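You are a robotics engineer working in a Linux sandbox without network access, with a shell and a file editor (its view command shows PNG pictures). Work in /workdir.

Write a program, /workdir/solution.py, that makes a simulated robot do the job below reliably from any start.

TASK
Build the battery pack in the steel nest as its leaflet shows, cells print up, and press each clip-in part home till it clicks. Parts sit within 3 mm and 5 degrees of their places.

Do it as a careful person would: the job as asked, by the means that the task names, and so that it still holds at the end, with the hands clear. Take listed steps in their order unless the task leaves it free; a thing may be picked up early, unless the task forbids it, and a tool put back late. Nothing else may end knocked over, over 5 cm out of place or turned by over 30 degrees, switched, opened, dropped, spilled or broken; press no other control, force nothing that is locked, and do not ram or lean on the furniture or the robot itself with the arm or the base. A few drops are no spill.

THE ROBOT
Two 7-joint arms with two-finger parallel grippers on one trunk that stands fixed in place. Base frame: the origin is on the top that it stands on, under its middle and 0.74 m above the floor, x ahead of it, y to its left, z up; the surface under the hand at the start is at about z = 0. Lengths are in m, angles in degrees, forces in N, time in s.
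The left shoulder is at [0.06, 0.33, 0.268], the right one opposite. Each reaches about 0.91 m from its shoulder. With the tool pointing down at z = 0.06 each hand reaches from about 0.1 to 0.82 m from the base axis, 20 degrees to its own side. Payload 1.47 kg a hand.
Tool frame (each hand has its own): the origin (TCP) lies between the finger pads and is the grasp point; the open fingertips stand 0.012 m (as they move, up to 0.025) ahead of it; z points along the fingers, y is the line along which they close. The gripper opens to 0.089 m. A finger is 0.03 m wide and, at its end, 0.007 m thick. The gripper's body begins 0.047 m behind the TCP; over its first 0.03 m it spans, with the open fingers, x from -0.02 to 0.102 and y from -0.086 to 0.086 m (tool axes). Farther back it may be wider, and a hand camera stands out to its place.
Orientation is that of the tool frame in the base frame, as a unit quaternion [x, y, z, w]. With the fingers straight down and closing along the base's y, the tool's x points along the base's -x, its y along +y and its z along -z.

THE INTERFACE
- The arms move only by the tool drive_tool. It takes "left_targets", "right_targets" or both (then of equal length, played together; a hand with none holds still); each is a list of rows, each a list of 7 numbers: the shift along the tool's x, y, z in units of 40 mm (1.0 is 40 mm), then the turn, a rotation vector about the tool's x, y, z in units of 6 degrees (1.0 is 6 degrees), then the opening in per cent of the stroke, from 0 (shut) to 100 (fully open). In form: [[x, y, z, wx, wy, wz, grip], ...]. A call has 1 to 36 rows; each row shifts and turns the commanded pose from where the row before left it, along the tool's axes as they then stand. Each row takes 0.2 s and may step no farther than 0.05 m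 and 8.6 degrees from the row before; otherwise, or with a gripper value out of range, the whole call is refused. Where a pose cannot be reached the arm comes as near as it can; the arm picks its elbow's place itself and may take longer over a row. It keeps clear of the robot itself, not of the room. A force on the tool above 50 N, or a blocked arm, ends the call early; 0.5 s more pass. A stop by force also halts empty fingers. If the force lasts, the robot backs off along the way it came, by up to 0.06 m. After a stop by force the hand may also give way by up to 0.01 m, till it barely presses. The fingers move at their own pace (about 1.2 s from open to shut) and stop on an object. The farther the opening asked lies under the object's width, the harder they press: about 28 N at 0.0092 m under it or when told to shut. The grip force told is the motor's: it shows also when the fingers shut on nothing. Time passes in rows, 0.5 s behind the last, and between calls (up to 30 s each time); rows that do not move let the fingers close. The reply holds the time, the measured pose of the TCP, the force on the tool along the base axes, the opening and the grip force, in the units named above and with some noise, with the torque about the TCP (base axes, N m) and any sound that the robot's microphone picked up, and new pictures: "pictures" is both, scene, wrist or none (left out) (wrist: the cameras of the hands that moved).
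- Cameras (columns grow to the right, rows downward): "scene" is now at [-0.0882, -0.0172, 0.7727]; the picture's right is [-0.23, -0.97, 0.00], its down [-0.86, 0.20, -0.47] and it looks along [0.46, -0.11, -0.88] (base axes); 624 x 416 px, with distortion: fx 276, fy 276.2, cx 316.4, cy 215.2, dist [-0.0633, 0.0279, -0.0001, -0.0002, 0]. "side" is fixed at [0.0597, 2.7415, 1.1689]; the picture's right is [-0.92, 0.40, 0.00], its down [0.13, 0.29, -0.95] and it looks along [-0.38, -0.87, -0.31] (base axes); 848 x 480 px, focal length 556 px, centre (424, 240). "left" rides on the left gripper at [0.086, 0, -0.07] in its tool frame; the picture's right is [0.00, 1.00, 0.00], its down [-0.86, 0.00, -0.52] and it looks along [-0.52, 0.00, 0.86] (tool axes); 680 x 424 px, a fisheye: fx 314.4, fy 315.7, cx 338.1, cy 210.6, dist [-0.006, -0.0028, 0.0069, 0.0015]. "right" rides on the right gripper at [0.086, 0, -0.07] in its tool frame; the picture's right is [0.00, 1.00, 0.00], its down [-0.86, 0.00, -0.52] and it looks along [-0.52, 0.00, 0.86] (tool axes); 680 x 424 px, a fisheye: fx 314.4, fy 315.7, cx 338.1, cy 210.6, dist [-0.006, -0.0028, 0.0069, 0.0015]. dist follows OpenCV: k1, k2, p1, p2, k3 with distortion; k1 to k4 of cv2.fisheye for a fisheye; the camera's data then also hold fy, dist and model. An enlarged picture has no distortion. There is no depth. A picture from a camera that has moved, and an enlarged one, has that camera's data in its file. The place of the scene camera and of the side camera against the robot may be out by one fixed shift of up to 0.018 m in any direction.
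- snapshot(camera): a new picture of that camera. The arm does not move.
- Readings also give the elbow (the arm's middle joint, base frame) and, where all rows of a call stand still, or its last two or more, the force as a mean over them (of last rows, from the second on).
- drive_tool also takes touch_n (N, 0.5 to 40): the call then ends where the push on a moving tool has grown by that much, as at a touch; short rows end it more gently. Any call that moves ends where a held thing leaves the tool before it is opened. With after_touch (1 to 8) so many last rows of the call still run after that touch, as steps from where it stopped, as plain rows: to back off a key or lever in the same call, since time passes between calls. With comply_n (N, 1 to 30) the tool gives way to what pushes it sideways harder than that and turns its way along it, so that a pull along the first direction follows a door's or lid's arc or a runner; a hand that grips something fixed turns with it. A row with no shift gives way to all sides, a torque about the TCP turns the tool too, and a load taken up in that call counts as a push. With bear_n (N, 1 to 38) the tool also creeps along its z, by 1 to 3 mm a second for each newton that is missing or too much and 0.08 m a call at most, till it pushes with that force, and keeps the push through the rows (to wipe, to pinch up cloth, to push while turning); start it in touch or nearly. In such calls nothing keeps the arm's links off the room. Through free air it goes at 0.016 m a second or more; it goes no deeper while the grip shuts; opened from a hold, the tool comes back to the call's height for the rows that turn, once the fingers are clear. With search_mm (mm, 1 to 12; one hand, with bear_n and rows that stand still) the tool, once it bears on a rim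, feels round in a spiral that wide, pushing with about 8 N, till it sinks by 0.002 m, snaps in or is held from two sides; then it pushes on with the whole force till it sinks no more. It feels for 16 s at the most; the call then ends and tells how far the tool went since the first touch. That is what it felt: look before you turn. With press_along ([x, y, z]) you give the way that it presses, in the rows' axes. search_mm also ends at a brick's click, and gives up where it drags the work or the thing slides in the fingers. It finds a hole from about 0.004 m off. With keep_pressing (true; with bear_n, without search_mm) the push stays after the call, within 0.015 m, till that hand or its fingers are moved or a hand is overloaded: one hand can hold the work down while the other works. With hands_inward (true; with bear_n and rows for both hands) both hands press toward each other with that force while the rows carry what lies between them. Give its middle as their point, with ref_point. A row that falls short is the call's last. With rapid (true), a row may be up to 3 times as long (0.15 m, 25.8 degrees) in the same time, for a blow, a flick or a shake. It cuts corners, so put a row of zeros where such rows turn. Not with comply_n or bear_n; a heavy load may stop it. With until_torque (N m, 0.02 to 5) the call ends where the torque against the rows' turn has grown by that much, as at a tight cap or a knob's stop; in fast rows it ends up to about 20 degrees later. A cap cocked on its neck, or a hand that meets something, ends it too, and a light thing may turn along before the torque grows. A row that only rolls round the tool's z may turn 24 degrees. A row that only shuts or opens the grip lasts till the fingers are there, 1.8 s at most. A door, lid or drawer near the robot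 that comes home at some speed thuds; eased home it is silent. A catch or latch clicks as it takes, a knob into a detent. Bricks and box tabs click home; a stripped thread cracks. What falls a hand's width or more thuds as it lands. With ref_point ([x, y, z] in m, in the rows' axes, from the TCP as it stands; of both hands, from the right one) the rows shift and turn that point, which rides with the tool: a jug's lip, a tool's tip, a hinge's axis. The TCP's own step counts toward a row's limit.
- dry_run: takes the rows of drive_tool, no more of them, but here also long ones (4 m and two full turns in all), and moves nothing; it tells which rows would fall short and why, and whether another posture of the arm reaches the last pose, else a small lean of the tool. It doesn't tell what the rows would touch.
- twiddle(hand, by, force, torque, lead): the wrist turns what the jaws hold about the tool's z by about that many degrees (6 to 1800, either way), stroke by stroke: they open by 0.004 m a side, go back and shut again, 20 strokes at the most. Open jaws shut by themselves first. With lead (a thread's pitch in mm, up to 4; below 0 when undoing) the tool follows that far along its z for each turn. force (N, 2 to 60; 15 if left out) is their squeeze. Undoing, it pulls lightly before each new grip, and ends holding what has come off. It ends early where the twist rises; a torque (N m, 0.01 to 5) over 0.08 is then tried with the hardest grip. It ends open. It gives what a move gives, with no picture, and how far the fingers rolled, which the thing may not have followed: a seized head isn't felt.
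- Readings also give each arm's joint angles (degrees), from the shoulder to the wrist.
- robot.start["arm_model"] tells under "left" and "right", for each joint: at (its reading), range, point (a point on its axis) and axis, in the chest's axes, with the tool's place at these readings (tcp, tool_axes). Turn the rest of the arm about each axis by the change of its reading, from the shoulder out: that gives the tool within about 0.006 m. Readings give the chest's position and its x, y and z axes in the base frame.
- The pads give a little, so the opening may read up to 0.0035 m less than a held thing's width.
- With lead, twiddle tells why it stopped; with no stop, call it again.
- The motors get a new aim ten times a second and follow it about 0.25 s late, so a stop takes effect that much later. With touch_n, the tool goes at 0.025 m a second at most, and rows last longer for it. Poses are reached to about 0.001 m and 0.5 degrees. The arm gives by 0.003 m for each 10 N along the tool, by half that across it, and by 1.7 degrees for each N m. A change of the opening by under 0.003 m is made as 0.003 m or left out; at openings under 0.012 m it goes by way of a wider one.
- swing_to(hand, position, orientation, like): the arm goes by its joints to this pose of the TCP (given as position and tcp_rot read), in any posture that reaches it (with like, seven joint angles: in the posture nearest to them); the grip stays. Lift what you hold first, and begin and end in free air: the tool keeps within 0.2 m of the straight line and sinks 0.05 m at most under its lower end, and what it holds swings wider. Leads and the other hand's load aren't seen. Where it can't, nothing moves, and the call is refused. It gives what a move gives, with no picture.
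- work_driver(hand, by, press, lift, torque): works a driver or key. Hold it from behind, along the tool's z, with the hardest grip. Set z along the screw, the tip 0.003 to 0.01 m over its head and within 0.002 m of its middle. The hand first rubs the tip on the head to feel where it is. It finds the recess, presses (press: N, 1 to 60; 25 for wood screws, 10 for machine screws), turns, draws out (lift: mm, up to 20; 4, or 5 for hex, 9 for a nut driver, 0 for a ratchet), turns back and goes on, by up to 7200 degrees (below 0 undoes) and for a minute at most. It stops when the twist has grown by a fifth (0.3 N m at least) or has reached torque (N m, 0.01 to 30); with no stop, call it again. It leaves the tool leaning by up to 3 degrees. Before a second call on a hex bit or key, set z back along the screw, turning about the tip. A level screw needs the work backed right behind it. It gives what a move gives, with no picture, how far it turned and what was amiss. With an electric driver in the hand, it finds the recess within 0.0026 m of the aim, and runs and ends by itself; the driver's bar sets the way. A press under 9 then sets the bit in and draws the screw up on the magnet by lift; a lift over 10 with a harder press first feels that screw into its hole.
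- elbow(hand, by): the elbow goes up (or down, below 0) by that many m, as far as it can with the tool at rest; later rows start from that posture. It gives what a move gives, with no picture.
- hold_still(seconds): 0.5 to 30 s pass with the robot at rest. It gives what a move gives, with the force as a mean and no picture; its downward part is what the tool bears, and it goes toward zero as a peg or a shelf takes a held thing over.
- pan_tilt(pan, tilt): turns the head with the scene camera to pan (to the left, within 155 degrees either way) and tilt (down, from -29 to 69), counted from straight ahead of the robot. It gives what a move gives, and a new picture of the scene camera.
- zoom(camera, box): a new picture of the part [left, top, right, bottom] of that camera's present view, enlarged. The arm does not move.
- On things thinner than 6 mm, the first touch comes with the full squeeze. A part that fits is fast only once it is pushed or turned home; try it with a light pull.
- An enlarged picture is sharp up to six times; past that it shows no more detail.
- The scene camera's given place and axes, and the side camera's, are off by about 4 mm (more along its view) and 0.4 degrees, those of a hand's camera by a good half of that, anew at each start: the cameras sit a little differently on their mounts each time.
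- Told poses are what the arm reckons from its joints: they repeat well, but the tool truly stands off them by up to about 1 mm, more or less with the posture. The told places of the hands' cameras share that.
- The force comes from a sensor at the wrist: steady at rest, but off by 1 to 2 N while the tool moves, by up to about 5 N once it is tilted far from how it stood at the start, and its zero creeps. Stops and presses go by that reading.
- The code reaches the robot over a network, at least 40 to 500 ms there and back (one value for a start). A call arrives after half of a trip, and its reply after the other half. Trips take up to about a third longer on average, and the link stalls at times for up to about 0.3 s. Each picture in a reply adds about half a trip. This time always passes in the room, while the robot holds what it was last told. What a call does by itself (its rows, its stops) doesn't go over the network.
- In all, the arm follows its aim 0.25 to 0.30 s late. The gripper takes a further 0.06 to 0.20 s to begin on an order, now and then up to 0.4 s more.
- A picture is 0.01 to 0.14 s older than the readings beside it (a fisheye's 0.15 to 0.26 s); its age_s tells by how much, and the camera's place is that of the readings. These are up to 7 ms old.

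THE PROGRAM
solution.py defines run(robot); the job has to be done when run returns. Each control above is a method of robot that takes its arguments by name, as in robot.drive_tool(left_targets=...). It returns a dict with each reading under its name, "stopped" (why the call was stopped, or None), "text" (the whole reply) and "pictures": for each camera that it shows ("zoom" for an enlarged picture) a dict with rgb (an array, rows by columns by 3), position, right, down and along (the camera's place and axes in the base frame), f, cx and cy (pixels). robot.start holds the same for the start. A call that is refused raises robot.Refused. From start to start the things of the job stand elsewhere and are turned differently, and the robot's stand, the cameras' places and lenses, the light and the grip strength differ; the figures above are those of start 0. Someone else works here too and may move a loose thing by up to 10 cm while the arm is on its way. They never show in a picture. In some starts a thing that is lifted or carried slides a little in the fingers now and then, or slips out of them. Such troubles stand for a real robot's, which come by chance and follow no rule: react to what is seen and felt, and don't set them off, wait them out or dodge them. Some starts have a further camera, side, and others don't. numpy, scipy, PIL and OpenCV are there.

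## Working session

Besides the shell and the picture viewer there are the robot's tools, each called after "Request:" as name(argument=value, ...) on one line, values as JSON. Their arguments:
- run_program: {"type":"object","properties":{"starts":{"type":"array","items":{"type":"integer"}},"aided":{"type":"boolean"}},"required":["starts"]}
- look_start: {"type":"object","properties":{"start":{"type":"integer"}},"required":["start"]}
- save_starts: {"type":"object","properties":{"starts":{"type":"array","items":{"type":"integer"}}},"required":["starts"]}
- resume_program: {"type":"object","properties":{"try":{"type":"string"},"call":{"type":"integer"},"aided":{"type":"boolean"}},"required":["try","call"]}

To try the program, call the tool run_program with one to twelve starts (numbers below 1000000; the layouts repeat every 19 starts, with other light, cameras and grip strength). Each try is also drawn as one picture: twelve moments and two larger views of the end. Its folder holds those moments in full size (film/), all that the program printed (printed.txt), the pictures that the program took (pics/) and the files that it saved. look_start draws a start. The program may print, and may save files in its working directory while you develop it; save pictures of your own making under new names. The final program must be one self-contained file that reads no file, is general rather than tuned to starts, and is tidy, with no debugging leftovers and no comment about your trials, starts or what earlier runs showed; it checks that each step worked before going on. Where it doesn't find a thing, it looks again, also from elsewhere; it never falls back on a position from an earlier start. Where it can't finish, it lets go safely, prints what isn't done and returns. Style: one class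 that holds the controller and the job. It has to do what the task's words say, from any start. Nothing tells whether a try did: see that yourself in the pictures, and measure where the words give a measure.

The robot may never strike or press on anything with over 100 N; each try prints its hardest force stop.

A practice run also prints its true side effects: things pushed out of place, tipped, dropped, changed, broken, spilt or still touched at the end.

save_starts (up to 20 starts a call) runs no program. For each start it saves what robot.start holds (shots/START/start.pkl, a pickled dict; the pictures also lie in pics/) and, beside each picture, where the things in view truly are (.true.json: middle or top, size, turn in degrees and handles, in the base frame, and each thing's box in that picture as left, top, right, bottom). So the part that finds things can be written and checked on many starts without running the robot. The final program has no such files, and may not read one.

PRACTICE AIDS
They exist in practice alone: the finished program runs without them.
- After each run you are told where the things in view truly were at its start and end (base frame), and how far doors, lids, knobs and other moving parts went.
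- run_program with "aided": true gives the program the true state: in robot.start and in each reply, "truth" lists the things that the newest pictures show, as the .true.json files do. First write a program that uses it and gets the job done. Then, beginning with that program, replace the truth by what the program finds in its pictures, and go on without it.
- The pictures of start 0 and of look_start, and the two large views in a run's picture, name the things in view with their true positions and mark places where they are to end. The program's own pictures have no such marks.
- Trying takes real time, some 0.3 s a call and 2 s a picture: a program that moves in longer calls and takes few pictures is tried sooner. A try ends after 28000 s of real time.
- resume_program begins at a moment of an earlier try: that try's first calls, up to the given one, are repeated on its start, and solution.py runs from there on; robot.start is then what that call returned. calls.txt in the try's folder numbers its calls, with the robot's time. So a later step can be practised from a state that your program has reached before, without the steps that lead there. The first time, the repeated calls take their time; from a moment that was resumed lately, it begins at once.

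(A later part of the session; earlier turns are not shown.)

```bash
cd /workdir; mkdir -p dev; cat > dev/lst.py <<'E'
import json,glob
for s in range(19):
    th={}
    for c in ['scene','left','right','side']:
        try: d=json.load(open(f'shots/{s}/pics/000_{c}.true.json'))
        except: continue
        for t in d['things']:
            th[(t['name'],tuple(t['centre']))]=t
    print('---',s)
    for k,t in th.items():
        print('  ',t['name'],t['centre'],t.get('size'),'yaw',t.get('yaw'),'tilt',t.get('tilt'),t.get('foot_top_z'), {a:b for a,b in t.items() if a not in('name','centre','size','yaw','tilt','foot_top_z','box','corners','own_corners','lies_open','neck','top_z')} or '')
E
python3 dev/lst.py | head -330
```

```text
--- 0
   pack chassis [0.26, 0.115, 0.023] [0.146, 0.054, 0.03] yaw -90.0 tilt 0 [0.008, 0.038] 
   pack cell [0.242, -0.384, 0.009] [0.082, 0.036, 0.01] yaw -169.0 tilt 14 [0.0, 0.019] 
   spacer pad [0.379, -0.159, 0.01] [0.076, 0.036, 0.004] yaw -165.0 tilt 0 [0.008, 0.012] 
   pack cell [0.299, -0.241, 0.013] [0.082, 0.036, 0.01] yaw -90.0 tilt 0 [0.008, 0.019] 
   protection board [0.447, -0.24, 0.021] [0.034, 0.041, 0.01] yaw -90.0 tilt 0 [0.016, 0.026] 
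   tab bridge [0.127, -0.209, 0.005] [0.01, 0.028, 0.023] yaw 111.0 tilt 90 [0.0, 0.01] 
   terminal block [0.324, -0.327, 0.014] [0.012, 0.022, 0.033] yaw 154.0 tilt 90 [0.008, 0.02] 
   fuse [0.411, -0.355, 0.011] [0.005, 0.019, 0.018] yaw -96.0 tilt 90 [0.008, 0.013] 
   pack cover [0.437, 0.092, 0.023] [0.146, 0.054, 0.03] yaw 149.0 tilt 0 [0.008, 0.038] 
   terminal cap [0.447, -0.315, 0.014] [0.018, 0.028, 0.011] yaw 17.0 tilt 0 [0.008, 0.019] 
   pack kit board [0.335, -0.08, 0.008] [0.56, 0.3, 0.016] yaw -90.0 tilt 0 [0.0, 0.016] 
   assembly nest [0.27, -0.08, 0.018] [0.176, 0.084, 0.02] yaw -90.0 tilt 0 [0.008, 0.028] 
   new anvil [0.365, 0.25, 0.019] [0.014, 0.02, 0.028] yaw -90.0 tilt 0 [0.005, 0.033] 
   anvil holder [0.365, 0.25, 0.005] [0.06, 0.044, 0.01] yaw -90.0 tilt 0 [0.0, 0.01] 
   pack leaflet [0.643, -0.128, 0.133] [0.42, 0.193, 0.265] yaw -86.0 tilt 0 [0.0, 0.265] 
   work t-shirt [0.134, -0.544, 0.046] None yaw None tilt None None 
--- 1
   pack chassis [0.217, 0.191, 0.023] [0.146, 0.054, 0.03] yaw -117.0 tilt 0 [0.008, 0.038] 
   pack cell [0.143, -0.141, 0.005] [0.082, 0.036, 0.01] yaw -84.0 tilt 0 [0.0, 0.011] 
   spacer pad [0.384, -0.214, 0.018] [0.076, 0.036, 0.004] yaw -84.0 tilt 0 [0.016, 0.02] 
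   pack cell [0.299, -0.241, 0.013] [0.082, 0.036, 0.01] yaw -90.0 tilt 0 [0.008, 0.019] 
   protection board [0.447, -0.24, 0.021] [0.034, 0.041, 0.01] yaw -90.0 tilt 0 [0.016, 0.026] 
   tab bridge [0.245, -0.277, 0.013] [0.01, 0.028, 0.023] yaw -71.0 tilt 90 [0.008, 0.018] 
   terminal block [0.388, -0.368, 0.012] [0.012, 0.022, 0.033] yaw -90.0 tilt 75 [0.0, 0.023] 
   fuse [0.346, -0.305, 0.011] [0.005, 0.019, 0.018] yaw 43.0 tilt 90 [0.008, 0.013] 
   pack cover [0.451, 0.055, 0.023] [0.146, 0.054, 0.03] yaw 80.0 tilt 0 [0.008, 0.038] 
   terminal cap [0.5, -0.35, 0.01] [0.018, 0.028, 0.011] yaw 121.0 tilt 16 [0.0, 0.019] 
   pack leaflet [0.648, -0.05, 0.133] [0.42, 0.193, 0.265] yaw -88.0 tilt 0 [0.0, 0.265] 
   pack kit board [0.335, -0.08, 0.008] [0.56, 0.3, 0.016] yaw -90.0 tilt 0 [0.0, 0.016] 
   assembly nest [0.27, -0.08, 0.018] [0.176, 0.084, 0.02] yaw -90.0 tilt 0 [0.008, 0.028] 
   new anvil [0.365, 0.25, 0.019] [0.014, 0.02, 0.028] yaw -90.0 tilt 0 [0.005, 0.033] 
   anvil holder [0.365, 0.25, 0.005] [0.06, 0.044, 0.01] yaw -90.0 tilt 0 [0.0, 0.01] 
   work t-shirt [0.134, -0.544, 0.046] None yaw None tilt None None 
--- 2
   pack chassis [0.239, 0.192, 0.023] [0.146, 0.054, 0.03] yaw 119.0 tilt 0 [0.008, 0.038] 
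   pack cell [0.111, -0.16, 0.005] [0.082, 0.036, 0.01] yaw 85.0 tilt 0 [0.0, 0.011] 
   spacer pad [0.452, -0.081, 0.01] [0.076, 0.036, 0.004] yaw 10.0 tilt 0 [0.008, 0.012] 
   pack cell [0.299, -0.241, 0.013] [0.082, 0.036, 0.01] yaw -90.0 tilt 0 [0.008, 0.019] 
   protection board [0.447, -0.24, 0.021] [0.034, 0.041, 0.01] yaw -90.0 tilt 0 [0.016, 0.026] 
   tab bridge [0.246, -0.348, 0.013] [0.01, 0.028, 0.023] yaw -129.0 tilt 90 [0.008, 0.018] 
   terminal block [0.48, -0.329, 0.014] [0.012, 0.022, 0.033] yaw -4.0 tilt 90 [0.008, 0.02] 
   fuse [0.203, -0.11, 0.011] [0.005, 0.019, 0.018] yaw 167.0 tilt 90 [0.008, 0.013] 
   pack cover [0.451, 0.104, 0.023] [0.146, 0.054, 0.03] yaw -90.0 tilt 0 [0.008, 0.038] 
   terminal cap [0.44, -0.33, 0.014] [0.018, 0.028, 0.011] yaw -90.0 tilt 0 [0.008, 0.019] 
   pack kit board [0.335, -0.08, 0.008] [0.56, 0.3, 0.016] yaw -90.0 tilt 0 [0.0, 0.016] 
   assembly nest [0.27, -0.08, 0.018] [0.176, 0.084, 0.02] yaw -90.0 tilt 0 [0.008, 0.028] 
   new anvil [0.365, 0.25, 0.019] [0.014, 0.02, 0.028] yaw -90.0 tilt 0 [0.005, 0.033] 
   pack leaflet [0.646, -0.163, 0.133] [0.42, 0.193, 0.265] yaw -92.0 tilt 0 [0.0, 0.265] 
   anvil holder [0.365, 0.25, 0.005] [0.06, 0.044, 0.01] yaw -90.0 tilt 0 [0.0, 0.01] 
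   stop bar [0.293, 0.4, 0.096] [0.136, 0.022, 0.014] yaw -90.0 tilt 0 [0.089, 0.103] 
--- 3
   pack chassis [0.191, 0.074, 0.023] [0.146, 0.054, 0.03] yaw 165.0 tilt 0 [0.008, 0.038] 
   pack cell [0.112, -0.194, 0.005] [0.082, 0.036, 0.01] yaw -110.0 tilt 0 [0.0, 0.011] 
   spacer pad [0.353, -0.285, 0.015] [0.076, 0.036, 0.004] yaw 58.0 tilt 8 [0.008, 0.022] 
   pack cell [0.299, -0.291, 0.013] [0.082, 0.036, 0.01] yaw -90.0 tilt 0 [0.008, 0.019] 
   protection board [0.447, -0.29, 0.021] [0.034, 0.041, 0.01] yaw -90.0 tilt 0 [0.016, 0.026] 
   tab bridge [0.232, -0.301, 0.013] [0.01, 0.028, 0.023] yaw -174.0 tilt 90 [0.008, 0.018] 
   terminal block [0.453, -0.36, 0.014] [0.012, 0.022, 0.033] yaw -162.0 tilt 90 [0.008, 0.02] 
   fuse [0.191, -0.162, 0.011] [0.005, 0.019, 0.018] yaw -159.0 tilt 90 [0.008, 0.013] 
   pack cover [0.442, -0.153, 0.023] [0.146, 0.054, 0.03] yaw 148.0 tilt 0 [0.008, 0.038] 
   terminal cap [0.409, -0.396, 0.014] [0.018, 0.028, 0.011] yaw -174.0 tilt 0 [0.008, 0.019] 
   pack leaflet [0.659, -0.136, 0.133] [0.42, 0.193, 0.265] yaw -92.0 tilt 0 [0.0, 0.265] 
   pack kit board [0.335, -0.13, 0.008] [0.56, 0.3, 0.016] yaw -90.0 tilt 0 [0.0, 0.016] 
   new anvil [0.365, 0.2, 0.019] [0.014, 0.02, 0.028] yaw -90.0 tilt 0 [0.005, 0.033] 
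   assembly nest [0.27, -0.13, 0.018] [0.176, 0.084, 0.02] yaw -90.0 tilt 0 [0.008, 0.028] 
   work t-shirt [0.134, -0.594, 0.046] None yaw None tilt None None 
   anvil holder [0.365, 0.2, 0.005] [0.06, 0.044, 0.01] yaw -90.0 tilt 0 [0.0, 0.01] 
--- 4
   pack chassis [0.175, 0.112, 0.022] [0.146, 0.054, 0.03] yaw -45.0 tilt 6 [0.0, 0.044] 
   pack cell [0.159, -0.115, 0.01] [0.082, 0.036, 0.01] yaw 160.0 tilt 7 [-0.001, 0.021] 
   spacer pad [0.448, -0.074, 0.01] [0.076, 0.036, 0.004] yaw -79.0 tilt 0 [0.008, 0.012] 
   pack cell [0.299, -0.241, 0.013] [0.082, 0.036, 0.01] yaw -90.0 tilt 0 [0.008, 0.019] 
   protection board [0.447, -0.24, 0.021] [0.034, 0.041, 0.01] yaw -90.0 tilt 0 [0.016, 0.026] 
   tab bridge [0.224, -0.244, 0.013] [0.01, 0.028, 0.023] yaw -141.0 tilt 90 [0.008, 0.018] 
   terminal block [0.367, -0.33, 0.025] [0.012, 0.022, 0.033] yaw -90.0 tilt 0 [0.008, 0.041] 
   fuse [0.496, -0.322, 0.003] [0.005, 0.019, 0.018] yaw 86.0 tilt 90 [0.0, 0.005] 
   pack cover [0.382, 0.068, 0.023] [0.146, 0.054, 0.03] yaw 165.0 tilt 0 [0.008, 0.038] 
   terminal cap [0.419, -0.337, 0.014] [0.018, 0.028, 0.011] yaw 25.0 tilt 0 [0.008, 0.019] 
   pack leaflet [0.628, -0.153, 0.133] [0.42, 0.193, 0.265] yaw -89.0 tilt 0 [0.0, 0.265] 
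   new anvil [0.365, 0.25, 0.019] [0.014, 0.02, 0.028] yaw -90.0 tilt 0 [0.005, 0.033] 
   anvil holder [0.365, 0.25, 0.005] [0.06, 0.044, 0.01] yaw -90.0 tilt 0 [0.0, 0.01] 
   pack kit board [0.335, -0.08, 0.008] [0.56, 0.3, 0.016] yaw -90.0 tilt 0 [0.0, 0.016] 
   assembly nest [0.27, -0.08, 0.018] [0.176, 0.084, 0.02] yaw -90.0 tilt 0 [0.008, 0.028] 
   stop bar [0.293, 0.4, 0.096] [0.136, 0.022, 0.014] yaw -90.0 tilt 0 [0.089, 0.103] 
--- 5
   pack chassis [0.207, -0.088, 0.023] [0.146, 0.054, 0.03] yaw 46.0 tilt 0 [0.008, 0.038] 
   pack cell [0.171, -0.458, 0.011] [0.082, 0.036, 0.01] yaw -168.0 tilt 9 [-0.001, 0.023] 
   spacer pad [0.404, -0.217, 0.01] [0.076, 0.036, 0.004] yaw 93.0 tilt 0 [0.008, 0.012] 
   pack cell [0.299, -0.441, 0.013] [0.082, 0.036, 0.01] yaw -90.0 tilt 0 [0.008, 0.019] 
   protection board [0.447, -0.44, 0.021] [0.034, 0.041, 0.01] yaw -90.0 tilt 0 [0.016, 0.026] 
   tab bridge [0.073, -0.489, 0.005] [0.01, 0.028, 0.023] yaw 173.0 tilt 90 [0.0, 0.01] 
   terminal block [0.371, -0.565, 0.012] [0.012, 0.022, 0.033] yaw -90.0 tilt 74 [0.0, 0.025] 
   fuse [0.304, -0.547, 0.011] [0.005, 0.019, 0.018] yaw -96.0 tilt 90 [0.008, 0.013] 
   pack cover [0.385, -0.071, 0.023] [0.146, 0.054, 0.03] yaw -23.0 tilt 0 [0.008, 0.038] 
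   terminal cap [0.496, -0.526, 0.01] [0.018, 0.028, 0.011] yaw 152.0 tilt 26 [0.0, 0.021] 
   work t-shirt [0.134, -0.744, 0.046] None yaw None tilt None None 
   new anvil [0.365, 0.05, 0.019] [0.014, 0.02, 0.028] yaw -90.0 tilt 0 [0.005, 0.033] 
   anvil holder [0.365, 0.05, 0.005] [0.06, 0.044, 0.01] yaw -90.0 tilt 0 [0.0, 0.01] 
   die leaflet [0.604, 0.2, 0.133] [0.42, 0.193, 0.265] yaw -90.0 tilt 0 [0.0, 0.265] 
   stop bar [0.293, 0.2, 0.096] [0.136, 0.022, 0.014] yaw -90.0 tilt 0 [0.089, 0.103] 
   upper die shoe [0.287, 0.2, 0.073] [0.144, 0.048, 0.026] yaw -90.0 tilt 0 [0.06, 0.086] 
--- 6
   pack chassis [0.164, 0.087, 0.023] [0.146, 0.054, 0.03] yaw 77.0 tilt 0 [0.008, 0.038] 
   pack cell [0.165, -0.26, 0.013] [0.082, 0.036, 0.01] yaw -15.0 tilt 0 [0.008, 0.019] 
   spacer pad [0.38, -0.221, 0.01] [0.076, 0.036, 0.004] yaw 89.0 tilt 0 [0.008, 0.012] 
   pack cell [0.296, -0.426, 0.01] [0.082, 0.036, 0.01] yaw -170.0 tilt 12 [0.0, 0.02] 
   protection board [0.397, -0.29, 0.021] [0.034, 0.041, 0.01] yaw -90.0 tilt 0 [0.016, 0.026] 
   tab bridge [0.14, -0.392, 0.013] [0.01, 0.028, 0.023] yaw 168.0 tilt 90 [0.008, 0.018] 
   terminal block [0.379, -0.421, 0.011] [0.012, 0.022, 0.033] yaw -90.0 tilt 75 [0.0, 0.022] 
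   fuse [0.278, -0.371, 0.011] [0.005, 0.019, 0.018] yaw -142.0 tilt 90 [0.008, 0.013] 
   pack cover [0.332, -0.017, 0.023] [0.146, 0.054, 0.03] yaw -91.0 tilt 0 [0.008, 0.038] 
   terminal cap [0.426, -0.417, 0.011] [0.018, 0.028, 0.011] yaw -40.0 tilt 21 [0.0, 0.022] 
   work t-shirt [0.084, -0.594, 0.046] None yaw None tilt None None 
   folded work t-shirt [0.074, -0.879, 0.029] [0.286, 0.372, 0.02] yaw -89.0 tilt 0 [0.02, 0.039] 
   folded work t-shirt [0.091, -0.874, 0.009] [0.286, 0.372, 0.02] yaw -91.0 tilt 0 [-0.004, 0.022] 
   pack leaflet [0.582, -0.202, 0.133] [0.42, 0.193, 0.265] yaw -87.0 tilt 0 [0.0, 0.265] 
   pack kit board [0.285, -0.13, 0.008] [0.56, 0.3, 0.016] yaw -90.0 tilt 0 [0.0, 0.016] 
   assembly nest [0.22, -0.13, 0.018] [0.176, 0.084, 0.02] yaw -90.0 tilt 0 [0.008, 0.028] 
--- 7
   pack chassis [0.2, 0.113, 0.023] [0.146, 0.054, 0.03] yaw -113.0 tilt 0 [0.008, 0.038] 
   pack cell [0.136, -0.211, 0.005] [0.082, 0.036, 0.01] yaw 169.0 tilt 0 [0.0, 0.011] 
   spacer pad [0.365, -0.196, 0.016] [0.076, 0.036, 0.004] yaw -53.0 tilt 8 [0.008, 0.024] 
   pack cell [0.299, -0.241, 0.013] [0.082, 0.036, 0.01] yaw -90.0 tilt 0 [0.008, 0.019] 
   protection board [0.447, -0.24, 0.021] [0.034, 0.041, 0.01] yaw -90.0 tilt 0 [0.016, 0.026] 
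   tab bridge [0.195, -0.313, 0.013] [0.01, 0.028, 0.023] yaw 178.0 tilt 90 [0.008, 0.018] 
   terminal block [0.462, -0.367, 0.012] [0.012, 0.022, 0.033] yaw -90.0 tilt 100 [0.0, 0.024] 
   fuse [0.319, -0.336, 0.011] [0.005, 0.019, 0.018] yaw 68.0 tilt 90 [0.008, 0.013] 
   pack cover [0.45, 0.033, 0.023] [0.146, 0.054, 0.03] yaw -72.0 tilt 0 [0.008, 0.038] 
   terminal cap [0.494, -0.319, 0.01] [0.018, 0.028, 0.011] yaw -152.0 tilt 21 [0.0, 0.021] 
   pack kit board [0.335, -0.08, 0.008] [0.56, 0.3, 0.016] yaw -90.0 tilt 0 [0.0, 0.016] 
   new anvil [0.365, 0.25, 0.019] [0.014, 0.02, 0.028] yaw -90.0 tilt 0 [0.005, 0.033] 
   assembly nest [0.27, -0.08, 0.018] [0.176, 0.084, 0.02] yaw -90.0 tilt 0 [0.008, 0.028] 
   anvil holder [0.365, 0.25, 0.005] [0.06, 0.044, 0.01] yaw -90.0 tilt 0 [0.0, 0.01] 
   pack leaflet [0.645, -0.128, 0.133] [0.42, 0.193, 0.265] yaw -87.0 tilt 0 [0.0, 0.265] 
   work t-shirt [0.134, -0.544, 0.046] None yaw None tilt None None 
--- 8
   pack chassis [0.279, 0.216, 0.022] [0.146, 0.054, 0.03] yaw 118.0 tilt 5 [0.0, 0.043] 
   pack cell [0.02, -0.196, 0.005] [0.082, 0.036, 0.01] yaw -86.0 tilt 0 [0.0, 0.011] 
   spacer pad [0.403, -0.12, 0.01] [0.076, 0.036, 0.004] yaw 152.0 tilt 0 [0.008, 0.012] 
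   pack cell [0.299, -0.241, 0.013] [0.082, 0.036, 0.01] yaw -90.0 tilt 0 [0.008, 0.019] 
   protection board [0.447, -0.24, 0.021] [0.034, 0.041, 0.01] yaw -90.0 tilt 0 [0.016, 0.026] 
   tab bridge [0.094, -0.121, 0.005] [0.01, 0.028, 0.023] yaw 172.0 tilt 90 [0.0, 0.01] 
   terminal block [0.331, -0.349, 0.014] [0.012, 0.022, 0.033] yaw -134.0 tilt 90 [0.008, 0.02] 
   fuse [0.385, -0.359, 0.011] [0.005, 0.019, 0.018] yaw -105.0 tilt 90 [0.008, 0.013] 
   pack cover [0.419, 0.088, 0.023] [0.146, 0.054, 0.03] yaw -114.0 tilt 0 [0.008, 0.038] 
   terminal cap [0.427, -0.308, 0.014] [0.018, 0.028, 0.011] yaw -54.0 tilt 0 [0.008, 0.019] 
   new anvil [0.365, 0.25, 0.019] [0.014, 0.02, 0.028] yaw -90.0 tilt 0 [0.005, 0.033] 
   anvil holder [0.365, 0.25, 0.005] [0.06, 0.044, 0.01] yaw -90.0 tilt 0 [0.0, 0.01] 
   pack leaflet [0.618, -0.179, 0.133] [0.42, 0.193, 0.265] yaw -88.0 tilt 0 [0.0, 0.265] 
   pack kit board [0.335, -0.08, 0.008] [0.56, 0.3, 0.016] yaw -90.0 tilt 0 [0.0, 0.016] 
   assembly nest [0.27, -0.08, 0.018] [0.176, 0.084, 0.02] yaw -90.0 tilt 0 [0.008, 0.028] 
   stop bar [0.293, 0.4, 0.096] [0.136, 0.022, 0.014] yaw -90.0 tilt 0 [0.089, 0.103] 
--- 9
   pack chassis [0.26, -0.136, 0.023] [0.146, 0.054, 0.03] yaw -74.0 tilt 0 [0.008, 0.038] 
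   pack cell [0.046, -0.575, 0.005] [0.082, 0.036, 0.01] yaw -12.0 tilt 0 [0.0, 0.011] 
   spacer pad [0.362, -0.578, 0.016] [0.076, 0.036, 0.004] yaw 1.0 tilt 18 [0.008, 0.023] 
   pack cell [0.299, -0.541, 0.013] [0.082, 0.036, 0.01] yaw -90.0 tilt 0 [0.008, 0.019] 
   protection board [0.447, -0.54, 0.021] [0.034, 0.041, 0.01] yaw -90.0 tilt 0 [0.016, 0.026] 
   tab bridge [0.031, -0.445, 0.005] [0.01, 0.028, 0.023] yaw -16.0 tilt 90 [0.0, 0.01] 
   terminal block [0.394, -0.674, 0.006] [0.012, 0.022, 0.033] yaw 171.0 tilt 90 [0.0, 0.012] 
   fuse [0.338, -0.651, 0.011] [0.005, 0.019, 0.018] yaw 6.0 tilt 90 [0.008, 0.013] 
   pack cover [0.443, -0.365, 0.023] [0.146, 0.054, 0.03] yaw -120.0 tilt 0 [0.008, 0.038] 
   terminal cap [0.473, -0.691, 0.006] [0.018, 0.028, 0.011] yaw -84.0 tilt 180 [0.0, 0.011] 
   work t-shirt [0.134, -0.844, 0.046] None yaw None tilt None None 
   stop bar [0.293, 0.1, 0.096] [0.136, 0.022, 0.014] yaw -90.0 tilt 0 [0.089, 0.103] 
   new anvil [0.365, -0.05, 0.019] [0.014, 0.02, 0.028] yaw -90.0 tilt 0 [0.005, 0.033] 
   upper die shoe [0.287, 0.1, 0.073] [0.144, 0.048, 0.026] yaw -90.0 tilt 0 [0.06, 0.086] 
   anvil holder [0.365, -0.05, 0.005] [0.06, 0.044, 0.01] yaw -90.0 tilt 0 [0.0, 0.01] 
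   knurled nut [0.242, 0.1, 0.055] [0.026, 0.026, 0.014] yaw -90.0 tilt 0 [0.048, 0.062] 
--- 10
   pack chassis [0.384, 0.18, 0.023] [0.146, 0.054, 0.03] yaw -170.0 tilt 0 [0.008, 0.038] 
   pack cell [0.048, -0.168, 0.005] [0.082, 0.036, 0.01] yaw 33.0 tilt 0 [0.0, 0.011] 
   spacer pad [0.46, -0.107, 0.01] [0.076, 0.036, 0.004] yaw 63.0 tilt 0 [0.008, 0.012] 
   pack cell [0.299, -0.241, 0.013] [0.082, 0.036, 0.01] yaw -90.0 tilt 0 [0.008, 0.019] 
   protection board [0.447, -0.24, 0.021] [0.034, 0.041, 0.01] yaw -90.0 tilt 0 [0.016, 0.026] 
   tab bridge [0.168, -0.186, 0.005] [0.01, 0.028, 0.023] yaw -85.0 tilt 90 [0.0, 0.01] 
   terminal block [0.422, -0.369, 0.01] [0.012, 0.022, 0.033] yaw -90.0 tilt 90 [0.0, 0.02] 
   fuse [0.173, -0.068, 0.003] [0.005, 0.019, 0.018] yaw 167.0 tilt 90 [0.0, 0.005] 
   pack cover [0.415, 0.031, 0.023] [0.146, 0.054, 0.03] yaw -55.0 tilt 0 [0.008, 0.038] 
   terminal cap [0.484, -0.309, 0.014] [0.018, 0.028, 0.011] yaw -173.0 tilt 0 [0.008, 0.019] 
   new anvil [0.365, 0.25, 0.019] [0.014, 0.02, 0.028] yaw -90.0 tilt 0 [0.005, 0.033] 
   pack leaflet [0.645, -0.049, 0.133] [0.42, 0.193, 0.265] yaw -94.0 tilt 0 [0.0, 0.265] 
   anvil holder [0.365, 0.25, 0.005] [0.06, 0.044, 0.01] yaw -90.0 tilt 0 [0.0, 0.01] 
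   pack kit board [0.335, -0.08, 0.008] [0.56, 0.3, 0.016] yaw -90.0 tilt 0 [0.0, 0.016] 
   assembly nest [0.27, -0.08, 0.018] [0.176, 0.084, 0.02] yaw -90.0 tilt 0 [0.008, 0.028] 
   stop bar [0.293, 0.4, 0.096] [0.136, 0.022, 0.014] yaw -90.0 tilt 0 [0.089, 0.103] 
--- 11
   pack chassis [0.175, 0.036, 0.022] [0.146, 0.054, 0.03] yaw 12.0 tilt 5 [0.0, 0.044] 
   pack cell [0.213, -0.339, 0.013] [0.082, 0.036, 0.01] yaw 85.0 tilt 0 [0.008, 0.019] 
   spacer pad [0.416, -0.087, 0.01] [0.076, 0.036, 0.004] yaw -168.0 tilt 0 [0.008, 0.012] 
   pack cell [0.301, -0.276, 0.013] [0.082, 0.036, 0.01] yaw 40.0 tilt 0 [0.008, 0.019] 
   protection board [0.447, -0.29, 0.021] [0.034, 0.041, 0.01] yaw -90.0 tilt 0 [0.016, 0.026] 
   tab bridge [0.129, -0.225, 0.005] [0.01, 0.028, 0.023] yaw 174.0 tilt 90 [0.0, 0.01] 
   terminal block [0.367, -0.38, 0.025] [0.012, 0.022, 0.033] yaw -90.0 tilt 0 [0.008, 0.041] 
   fuse [0.493, -0.391, 0.007] [0.005, 0.019, 0.018] yaw -25.0 tilt 92 [0.0, 0.014] 
   pack cover [0.369, 0.094, 0.023] [0.146, 0.054, 0.03] yaw 83.0 tilt 0 [0.008, 0.038] 
   terminal cap [0.457, -0.416, 0.011] [0.018, 0.028, 0.011] yaw 34.0 tilt 22 [0.0, 0.023] 
   pack leaflet [0.657, -0.123, 0.133] [0.42, 0.193, 0.265] yaw -86.0 tilt 0 [0.0, 0.265] 
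   pack kit board [0.335, -0.13, 0.008] [0.56, 0.3, 0.016] yaw -90.0 tilt 0 [0.0, 0.016] 
   new anvil [0.365, 0.2, 0.019] [0.014, 0.02, 0.028] yaw -90.0 tilt 0 [0.005, 0.033] 
   assembly nest [0.27, -0.13, 0.018] [0.176, 0.084, 0.02] yaw -90.0 tilt 0 [0.008, 0.028] 
   anvil holder [0.365, 0.2, 0.005] [0.06, 0.044, 0.01] yaw -90.0 tilt 0 [0.0, 0.01] 
   work t-shirt [0.134, -0.594, 0.046] None yaw None tilt None None 
--- 12
   pack chassis [0.233, 0.085, 0.023] [0.146, 0.054, 0.03] yaw -4.0 tilt 0 [0.008, 0.038] 
   pack cell [0.149, -0.25, 0.009] [0.082, 0.036, 0.01] yaw 138.0 tilt 6 [0.0, 0.019] 
   spacer pad [0.457, -0.054, 0.01] [0.076, 0.036, 0.004] yaw -7.0 tilt 0 [0.008, 0.012] 
   pack cell [0.299, -0.241, 0.013] [0.082, 0.036, 0.01] yaw -90.0 tilt 0 [0.008, 0.019] 
   protection board [0.447, -0.24, 0.021] [0.034, 0.041, 0.01] yaw -90.0 tilt 0 [0.016, 0.026] 
   tab bridge [0.172, -0.368, 0.009] [0.01, 0.028, 0.023] yaw -109.0 tilt 67 [0.0, 0.018] 
   terminal block [0.304, -0.368, 0.011] [0.012, 0.022, 0.033] yaw -90.0 tilt 112 [-0.001, 0.023] 
   fuse [0.383, -0.352, 0.011] [0.005, 0.019, 0.018] yaw -30.0 tilt 90 [0.008, 0.013] 
   pack cover [0.413, 0.105, 0.023] [0.146, 0.054, 0.03] yaw -13.0 tilt 0 [0.008, 0.038] 
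   terminal cap [0.496, -0.357, 0.01] [0.018, 0.028, 0.011] yaw -134.0 tilt 18 [0.0, 0.021] 
   new anvil [0.365, 0.25, 0.019] [0.014, 0.02, 0.028] yaw -90.0 tilt 0 [0.005, 0.033] 
   pack kit board [0.335, -0.08, 0.008] [0.56, 0.3, 0.016] yaw -90.0 tilt 0 [0.0, 0.016] 
   assembly nest [0.27, -0.08, 0.018] [0.176, 0.084, 0.02] yaw -90.0 tilt 0 [0.008, 0.028] 
   anvil holder [0.365, 0.25, 0.005] [0.06, 0.044, 0.01] yaw -90.0 tilt 0 [0.0, 0.01] 
   pack leaflet [0.658, -0.152, 0.133] [0.42, 0.193, 0.265] yaw -87.0 tilt 0 [0.0, 0.265] 
   stop bar [0.293, 0.4, 0.096] [0.136, 0.022, 0.014] yaw -90.0 tilt 0 [0.089, 0.103] 
--- 13
   pack chassis [0.253, 0.069, 0.023] [0.146, 0.054, 0.03] yaw -166.0 tilt 0 [0.008, 0.038] 
   pack cell [0.174, -0.157, 0.011] [0.082, 0.036, 0.01] yaw 126.0 tilt 10 [-0.001, 0.023] 
   spacer pad [0.414, -0.059, 0.01] [0.076, 0.036, 0.004] yaw 52.0 tilt 0 [0.008, 0.012] 
   pack cell [0.299, -0.241, 0.013] [0.082, 0.036, 0.01] yaw -90.0 tilt 0 [0.008, 0.019] 
   protection board [0.447, -0.24, 0.021] [0.034, 0.041, 0.01] yaw -90.0 tilt 0 [0.016, 0.026] 
   tab bridge [0.264, -0.329, 0.013] [0.01, 0.028, 0.023] yaw 77.0 tilt 90 [0.008, 0.018] 
   terminal block [0.325, -0.356, 0.014] [0.012, 0.022, 0.033] yaw -101.0 tilt 90 [0.008, 0.02] 
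   fuse [0.394, -0.366, 0.008] [0.005, 0.019, 0.018] yaw -95.0 tilt 103 [0.0, 0.016] 
   pack cover [0.426, 0.143, 0.023] [0.146, 0.054, 0.03] yaw 78.0 tilt 0 [0.008, 0.038] 
   terminal cap [0.466, -0.349, 0.014] [0.018, 0.028, 0.011] yaw -73.0 tilt 0 [0.008, 0.019] 
   pack leaflet [0.644, -0.104, 0.133] [0.42, 0.193, 0.265] yaw -98.0 tilt 0 [0.0, 0.265] 
   pack kit board [0.335, -0.08, 0.008] [0.56, 0.3, 0.016] yaw -90.0 tilt 0 [0.0, 0.016] 
   assembly nest [0.27, -0.08, 0.018] [0.176, 0.084, 0.02] yaw -90.0 tilt 0 [0.008, 0.028] 
   new anvil [0.365, 0.25, 0.019] [0.014, 0.02, 0.028] yaw -90.0 tilt 0 [0.005, 0.033] 
   anvil holder [0.365, 0.25, 0.005] [0.06, 0.044, 0.01] yaw -90.0 tilt 0 [0.0, 0.01] 
   die leaflet [0.604, 0.4, 0.133] [0.42, 0.193, 0.265] yaw -90.0 tilt 0 [0.0, 0.265] 
--- 14
   pack chassis [0.263, 0.209, 0.022] [0.146, 0.054, 0.03] yaw 52.0 tilt 6 [0.0, 0.044] 
   pack cell [0.185, -0.233, 0.013] [0.082, 0.036, 0.01] yaw 37.0 tilt 11 [0.0, 0.027] 
   spacer pad [0.395, -0.143, 0.01] [0.076, 0.036, 0.004] yaw 78.0 tilt 0 [0.008, 0.012] 
   pack cell [0.299, -0.241, 0.013] [0.082, 0.036, 0.01] yaw -90.0 tilt 0 [0.008, 0.019] 
   protection board [0.447, -0.24, 0.021] [0.034, 0.041, 0.01] yaw -90.0 tilt 0 [0.016, 0.026] 
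   tab bridge [0.199, -0.401, 0.005] [0.01, 0.028, 0.023] yaw 153.0 tilt 90 [0.0, 0.01] 
   terminal block [0.328, -0.332, 0.014] [0.012, 0.022, 0.033] yaw -156.0 tilt 90 [0.008, 0.02] 
   fuse [0.351, -0.365, 0.007] [0.005, 0.019, 0.018] yaw -90.0 tilt 71 [-0.002, 0.017] 
   pack cover [0.405, 0.009, 0.023] [0.146, 0.054, 0.03] yaw 62.0 tilt 0 [0.008, 0.038] 
   terminal cap [0.475, -0.342, 0.014] [0.018, 0.028, 0.011] yaw 21.0 tilt 0 [0.008, 0.019] 
   pack kit board [0.335, -0.08, 0.008] [0.56, 0.3, 0.016] yaw -90.0 tilt 0 [0.0, 0.016] 
   assembly nest [0.27, -0.08, 0.018] [0.176, 0.084, 0.02] yaw -90.0 tilt 0 [0.008, 0.028] 
   new anvil [0.365, 0.25, 0.019] [0.014, 0.02, 0.028] yaw -90.0 tilt 0 [0.005, 0.033] 
   pack leaflet [0.65, -0.111, 0.133] [0.42, 0.193, 0.265] yaw -83.0 tilt 0 [0.0, 0.265] 
   anvil holder [0.365, 0.25, 0.005] [0.06, 0.044, 0.01] yaw -90.0 tilt 0 [0.0, 0.01] 
   stop bar [0.293, 0.4, 0.096] [0.136, 0.022, 0.014] yaw -90.0 tilt 0 [0.089, 0.103] 
--- 15
   pack chassis [0.233, -0.012, 0.023] [0.146, 0.054, 0.03] yaw -108.0 tilt 0 [0.008, 0.038] 
   pack cell [0.151, -0.473, 0.01] [0.082, 0.036, 0.01] yaw -146.0 tilt 6 [-0.001, 0.02] 
   spacer pad [0.376, -0.352, 0.01] [0.076, 0.036, 0.004] yaw -179.0 tilt 0 [0.008, 0.012] 
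   pack cell [0.299, -0.441, 0.013] [0.082, 0.036, 0.01] yaw -90.0 tilt 0 [0.008, 0.019] 
   protection board [0.447, -0.44, 0.021] [0.034, 0.041, 0.01] yaw -90.0 tilt 0 [0.016, 0.026] 
   tab bridge [0.099, -0.583, 0.005] [0.01, 0.028, 0.023] yaw -107.0 tilt 90 [0.0, 0.01] 
   terminal block [0.426, -0.515, 0.014] [0.012, 0.022, 0.033] yaw 163.0 tilt 90 [0.008, 0.02] 
   fuse [0.301, -0.511, 0.011] [0.005, 0.019, 0.018] yaw -138.0 tilt 90 [0.008, 0.013] 
   pack cover [0.428, -0.194, 0.023] [0.146, 0.054, 0.03] yaw -115.0 tilt 0 [0.008, 0.038] 
   terminal cap [0.301, -0.554, 0.014] [0.018, 0.028, 0.011] yaw -85.0 tilt 0 [0.008, 0.019] 
   work t-shirt [0.134, -0.744, 0.046] None yaw None tilt None None 
   new anvil [0.365, 0.05, 0.019] [0.014, 0.02, 0.028] yaw -90.0 tilt 0 [0.005, 0.033] 
   anvil holder [0.365, 0.05, 0.005] [0.06, 0.044, 0.01] yaw -90.0 tilt 0 [0.0, 0.01] 
   die leaflet [0.604, 0.2, 0.133] [0.42, 0.193, 0.265] yaw -90.0 tilt 0 [0.0, 0.265] 
   stop bar [0.293, 0.2, 0.096] [0.136, 0.022, 0.014] yaw -90.0 tilt 0 [0.089, 0.103] 
   upper die shoe [0.287, 0.2, 0.073] [0.144, 0.048, 0.026] yaw -90.0 tilt 0 [0.06, 0.086] 
--- 16
   pack chassis [0.246, 0.18, 0.023] [0.146, 0.054, 0.03] yaw 47.0 tilt 0 [0.008, 0.038] 
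   pack cell [0.16, -0.122, 0.01] [0.082, 0.036, 0.01] yaw -148.0 tilt 7 [-0.001, 0.021] 
   spacer pad [0.37, -0.209, 0.018] [0.076, 0.036, 0.004] yaw 83.0 tilt 12 [0.008, 0.028] 
   pack cell [0.299, -0.241, 0.013] [0.082, 0.036, 0.01] yaw -90.0 tilt 0 [0.008, 0.019] 
   protection board [0.447, -0.24, 0.021] [0.034, 0.041, 0.01] yaw -90.0 tilt 0 [0.016, 0.026] 
   tab bridge [0.259, -0.33, 0.013] [0.01, 0.028, 0.023] yaw -135.0 tilt 90 [0.008, 0.018] 
   terminal block [0.367, -0.33, 0.025] [0.012, 0.022, 0.033] yaw -90.0 tilt 0 [0.008, 0.041] 
   fuse [0.429, -0.307, 0.011] [0.005, 0.019, 0.018] yaw 84.0 tilt 90 [0.008, 0.013] 
   pack cover [0.456, -0.034, 0.023] [0.146, 0.054, 0.03] yaw -114.0 tilt 0 [0.008, 0.038] 
   terminal cap [0.422, -0.355, 0.014] [0.018, 0.028, 0.011] yaw -25.0 tilt 0 [0.008, 0.019] 
   pack leaflet [0.656, -0.149, 0.133] [0.42, 0.193, 0.265] yaw -84.0 tilt 0 [0.0, 0.265] 
   pack kit board [0.335, -0.08, 0.008] [0.56, 0.3, 0.016] yaw -90.0 tilt 0 [0.0, 0.016] 
   assembly nest [0.27, -0.08, 0.018] [0.176, 0.084, 0.02] yaw -90.0 tilt 0 [0.008, 0.028] 
   new anvil [0.365, 0.25, 0.019] [0.014, 0.02, 0.028] yaw -90.0 tilt 0 [0.005, 0.033] 
   work t-shirt [0.134, -0.544, 0.046] None yaw None tilt None None 
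   anvil holder [0.365, 0.25, 0.005] [0.06, 0.044, 0.01] yaw -90.0 tilt 0 [0.0, 0.01] 
--- 17
   pack chassis [0.177, -0.005, 0.022] [0.146, 0.054, 0.03] yaw 33.0 tilt 6 [0.0, 0.045] 
   pack cell [0.108, -0.468, 0.005] [0.082, 0.036, 0.01] yaw -131.0 tilt 0 [0.0, 0.011] 
   spacer pad [0.433, -0.265, 0.01] [0.076, 0.036, 0.004] yaw 46.0 tilt 0 [0.008, 0.012] 
   pack cell [0.299, -0.341, 0.013] [0.082, 0.036, 0.01] yaw -90.0 tilt 0 [0.008, 0.019] 
   protection board [0.447, -0.34, 0.021] [0.034, 0.041, 0.01] yaw -90.0 tilt 0 [0.016, 0.026] 
   tab bridge [0.062, -0.221, 0.005] [0.01, 0.028, 0.023] yaw 30.0 tilt 90 [0.0, 0.01] 
   terminal block [0.313, -0.406, 0.014] [0.012, 0.022, 0.033] yaw -156.0 tilt 90 [0.008, 0.02] 
   fuse [0.399, -0.463, 0.009] [0.005, 0.019, 0.018] yaw -90.0 tilt 88 [0.0, 0.017] 
   pack cover [0.34, 0.025, 0.023] [0.146, 0.054, 0.03] yaw -90.0 tilt 0 [0.008, 0.038] 
   terminal cap [0.34, -0.469, 0.011] [0.018, 0.028, 0.011] yaw -117.0 tilt 30 [0.0, 0.021] 
   work t-shirt [0.134, -0.644, 0.046] None yaw None tilt None None 
   new anvil [0.365, 0.15, 0.019] [0.014, 0.02, 0.028] yaw -90.0 tilt 0 [0.005, 0.033] 
   pack leaflet [0.626, -0.201, 0.133] [0.42, 0.193, 0.265] yaw -93.0 tilt 0 [0.0, 0.265] 
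   folded work t-shirt [0.124, -0.929, 0.029] [0.286, 0.372, 0.02] yaw -89.0 tilt 0 [0.02, 0.039] 
   anvil holder [0.365, 0.15, 0.005] [0.06, 0.044, 0.01] yaw -90.0 tilt 0 [0.0, 0.01] 
   folded work t-shirt [0.141, -0.924, 0.009] [0.286, 0.372, 0.02] yaw -91.0 tilt 0 [-0.004, 0.022] 
--- 18
   pack chassis [0.293, -0.074, 0.023] [0.146, 0.054, 0.03] yaw 9.0 tilt 0 [0.008, 0.038] 
   pack cell [0.197, -0.455, 0.013] [0.082, 0.036, 0.01] yaw -57.0 tilt 0 [0.008, 0.019] 
   spacer pad [0.431, -0.149, 0.01] [0.076, 0.036, 0.004] yaw 161.0 tilt 0 [0.008, 0.012] 
   pack cell [0.299, -0.441, 0.013] [0.082, 0.036, 0.01] yaw -90.0 tilt 0 [0.008, 0.019] 
   protection board [0.447, -0.44, 0.021] [0.034, 0.041, 0.01] yaw -90.0 tilt 0 [0.016, 0.026] 
   tab bridge [0.062, -0.479, 0.005] [0.01, 0.028, 0.023] yaw 96.0 tilt 90 [0.0, 0.01] 
   terminal block [0.179, -0.304, 0.011] [0.012, 0.022, 0.033] yaw -179.0 tilt 90 [0.0, 0.022] 
   fuse [0.326, -0.56, 0.011] [0.005, 0.019, 0.018] yaw -109.0 tilt 90 [0.008, 0.013] 
   pack cover [0.404, -0.31, 0.023] [0.146, 0.054, 0.03] yaw 49.0 tilt 0 [0.008, 0.038] 
   terminal cap [0.418, -0.556, 0.014] [0.018, 0.028, 0.011] yaw -44.0 tilt 0 [0.008, 0.019] 
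   new anvil [0.365, 0.05, 0.019] [0.014, 0.02, 0.028] yaw -90.0 tilt 0 [0.005, 0.033] 
   anvil holder [0.365, 0.05, 0.005] [0.06, 0.044, 0.01] yaw -90.0 tilt 0 [0.0, 0.01] 
   work t-shirt [0.134, -0.744, 0.046] None yaw None tilt None None 
   die leaflet [0.604, 0.2, 0.133] [0.42, 0.193, 0.265] yaw -90.0 tilt 0 [0.0, 0.265] 
   pack leaflet [0.61, -0.283, 0.133] [0.42, 0.193, 0.265] yaw -91.0 tilt 0 [0.0, 0.265] 
   stop bar [0.293, 0.2, 0.096] [0.136, 0.022, 0.014] yaw -90.0 tilt 0 [0.089, 0.103] 
```

```bash
cd /workdir; python3 -c "
from PIL import Image
for k in range(2):
    W=Image.new('RGB',(624*3,416*4))
    for i in range(12):
        s=k*12+i
        if s>18: break
        W.paste(Image.open(f'shots/{s}/pics/000_scene.png'),((i%3)*624,(i//3)*416))
    W.save(f'dev/m{k}.png')
"
```

```text
(no output)
```

View /workdir/dev/m0.png

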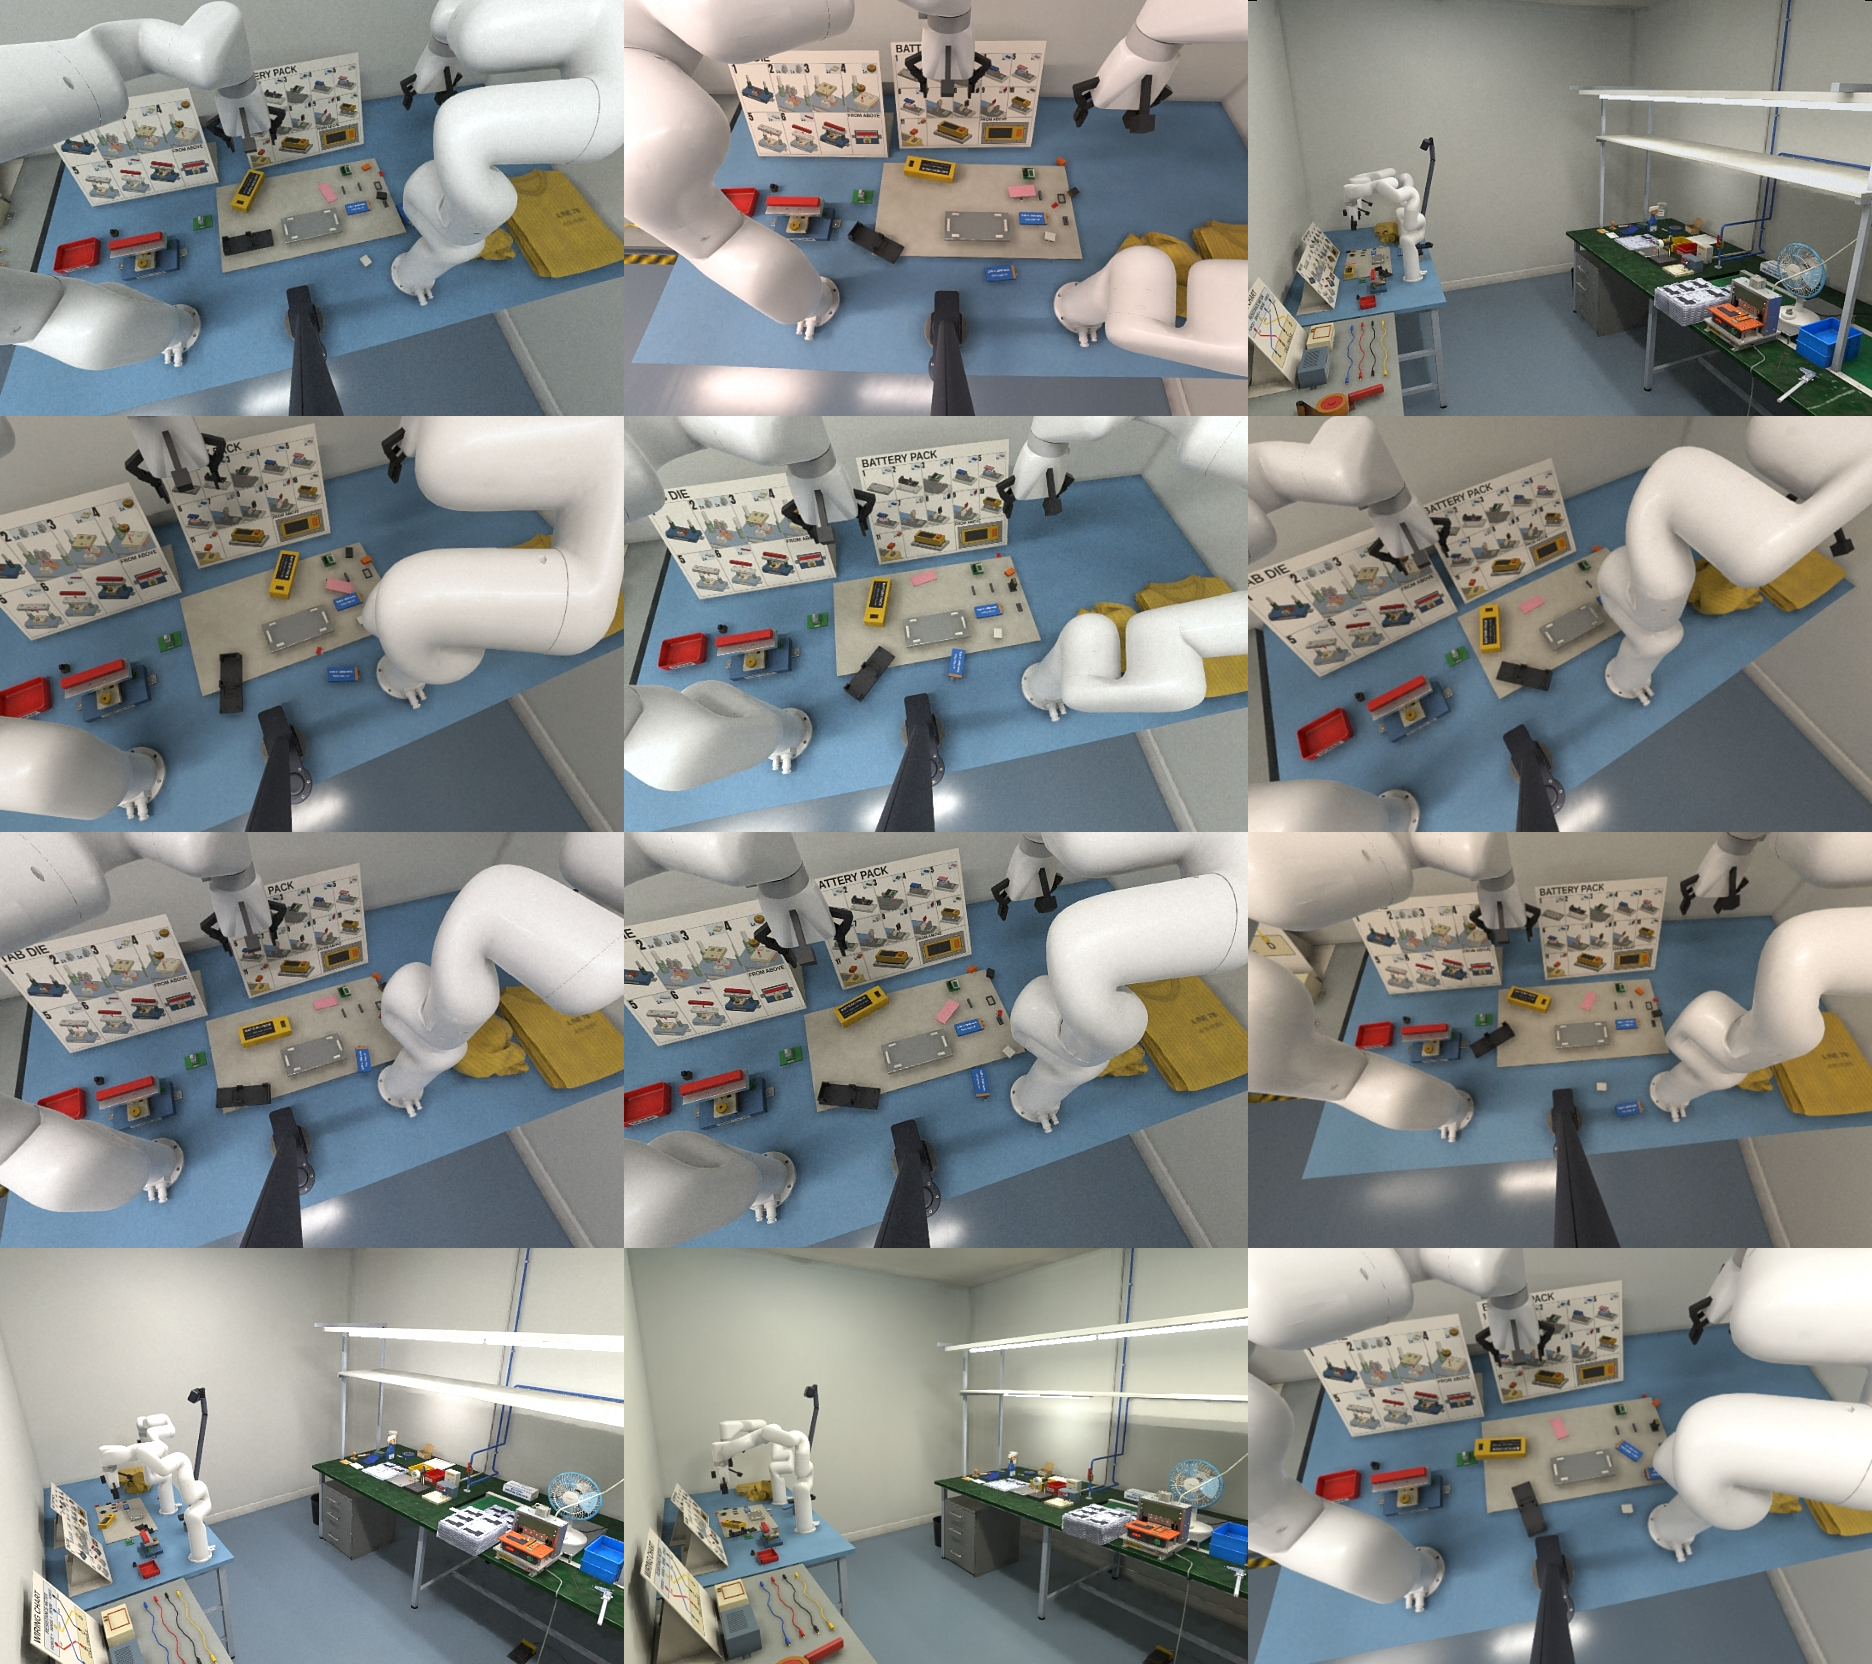

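```bash
cd /workdir; cat > solution.py <<'E'
import numpy as np
from PIL import Image
def run(robot):
    r=robot.swing_to(hand='left',position=[0.3,0.35,0.3],orientation=[0,1,0,0])
    print(r['text'])
    print(r.keys())
    r=robot.snapshot(camera='scene')
    print(r['text'])
    for i,b in enumerate([[235,50,370,160],[240,62,305,110],[300,55,365,103],[240,95,305,143],[300,90,365,138],[240,115,305,163],[300,112,365,160],[215,155,410,285],[275,200,350,250],[335,158,400,205],[218,222,280,262],[222,168,280,215]]):
        r=robot.zoom(camera='scene',box=b)
        p=r['pictures']['zoom']
        print(r['text'],{a:(b.shape if a=='rgb' else b) for a,b in p.items()})
E
```

```text
(no output)
```

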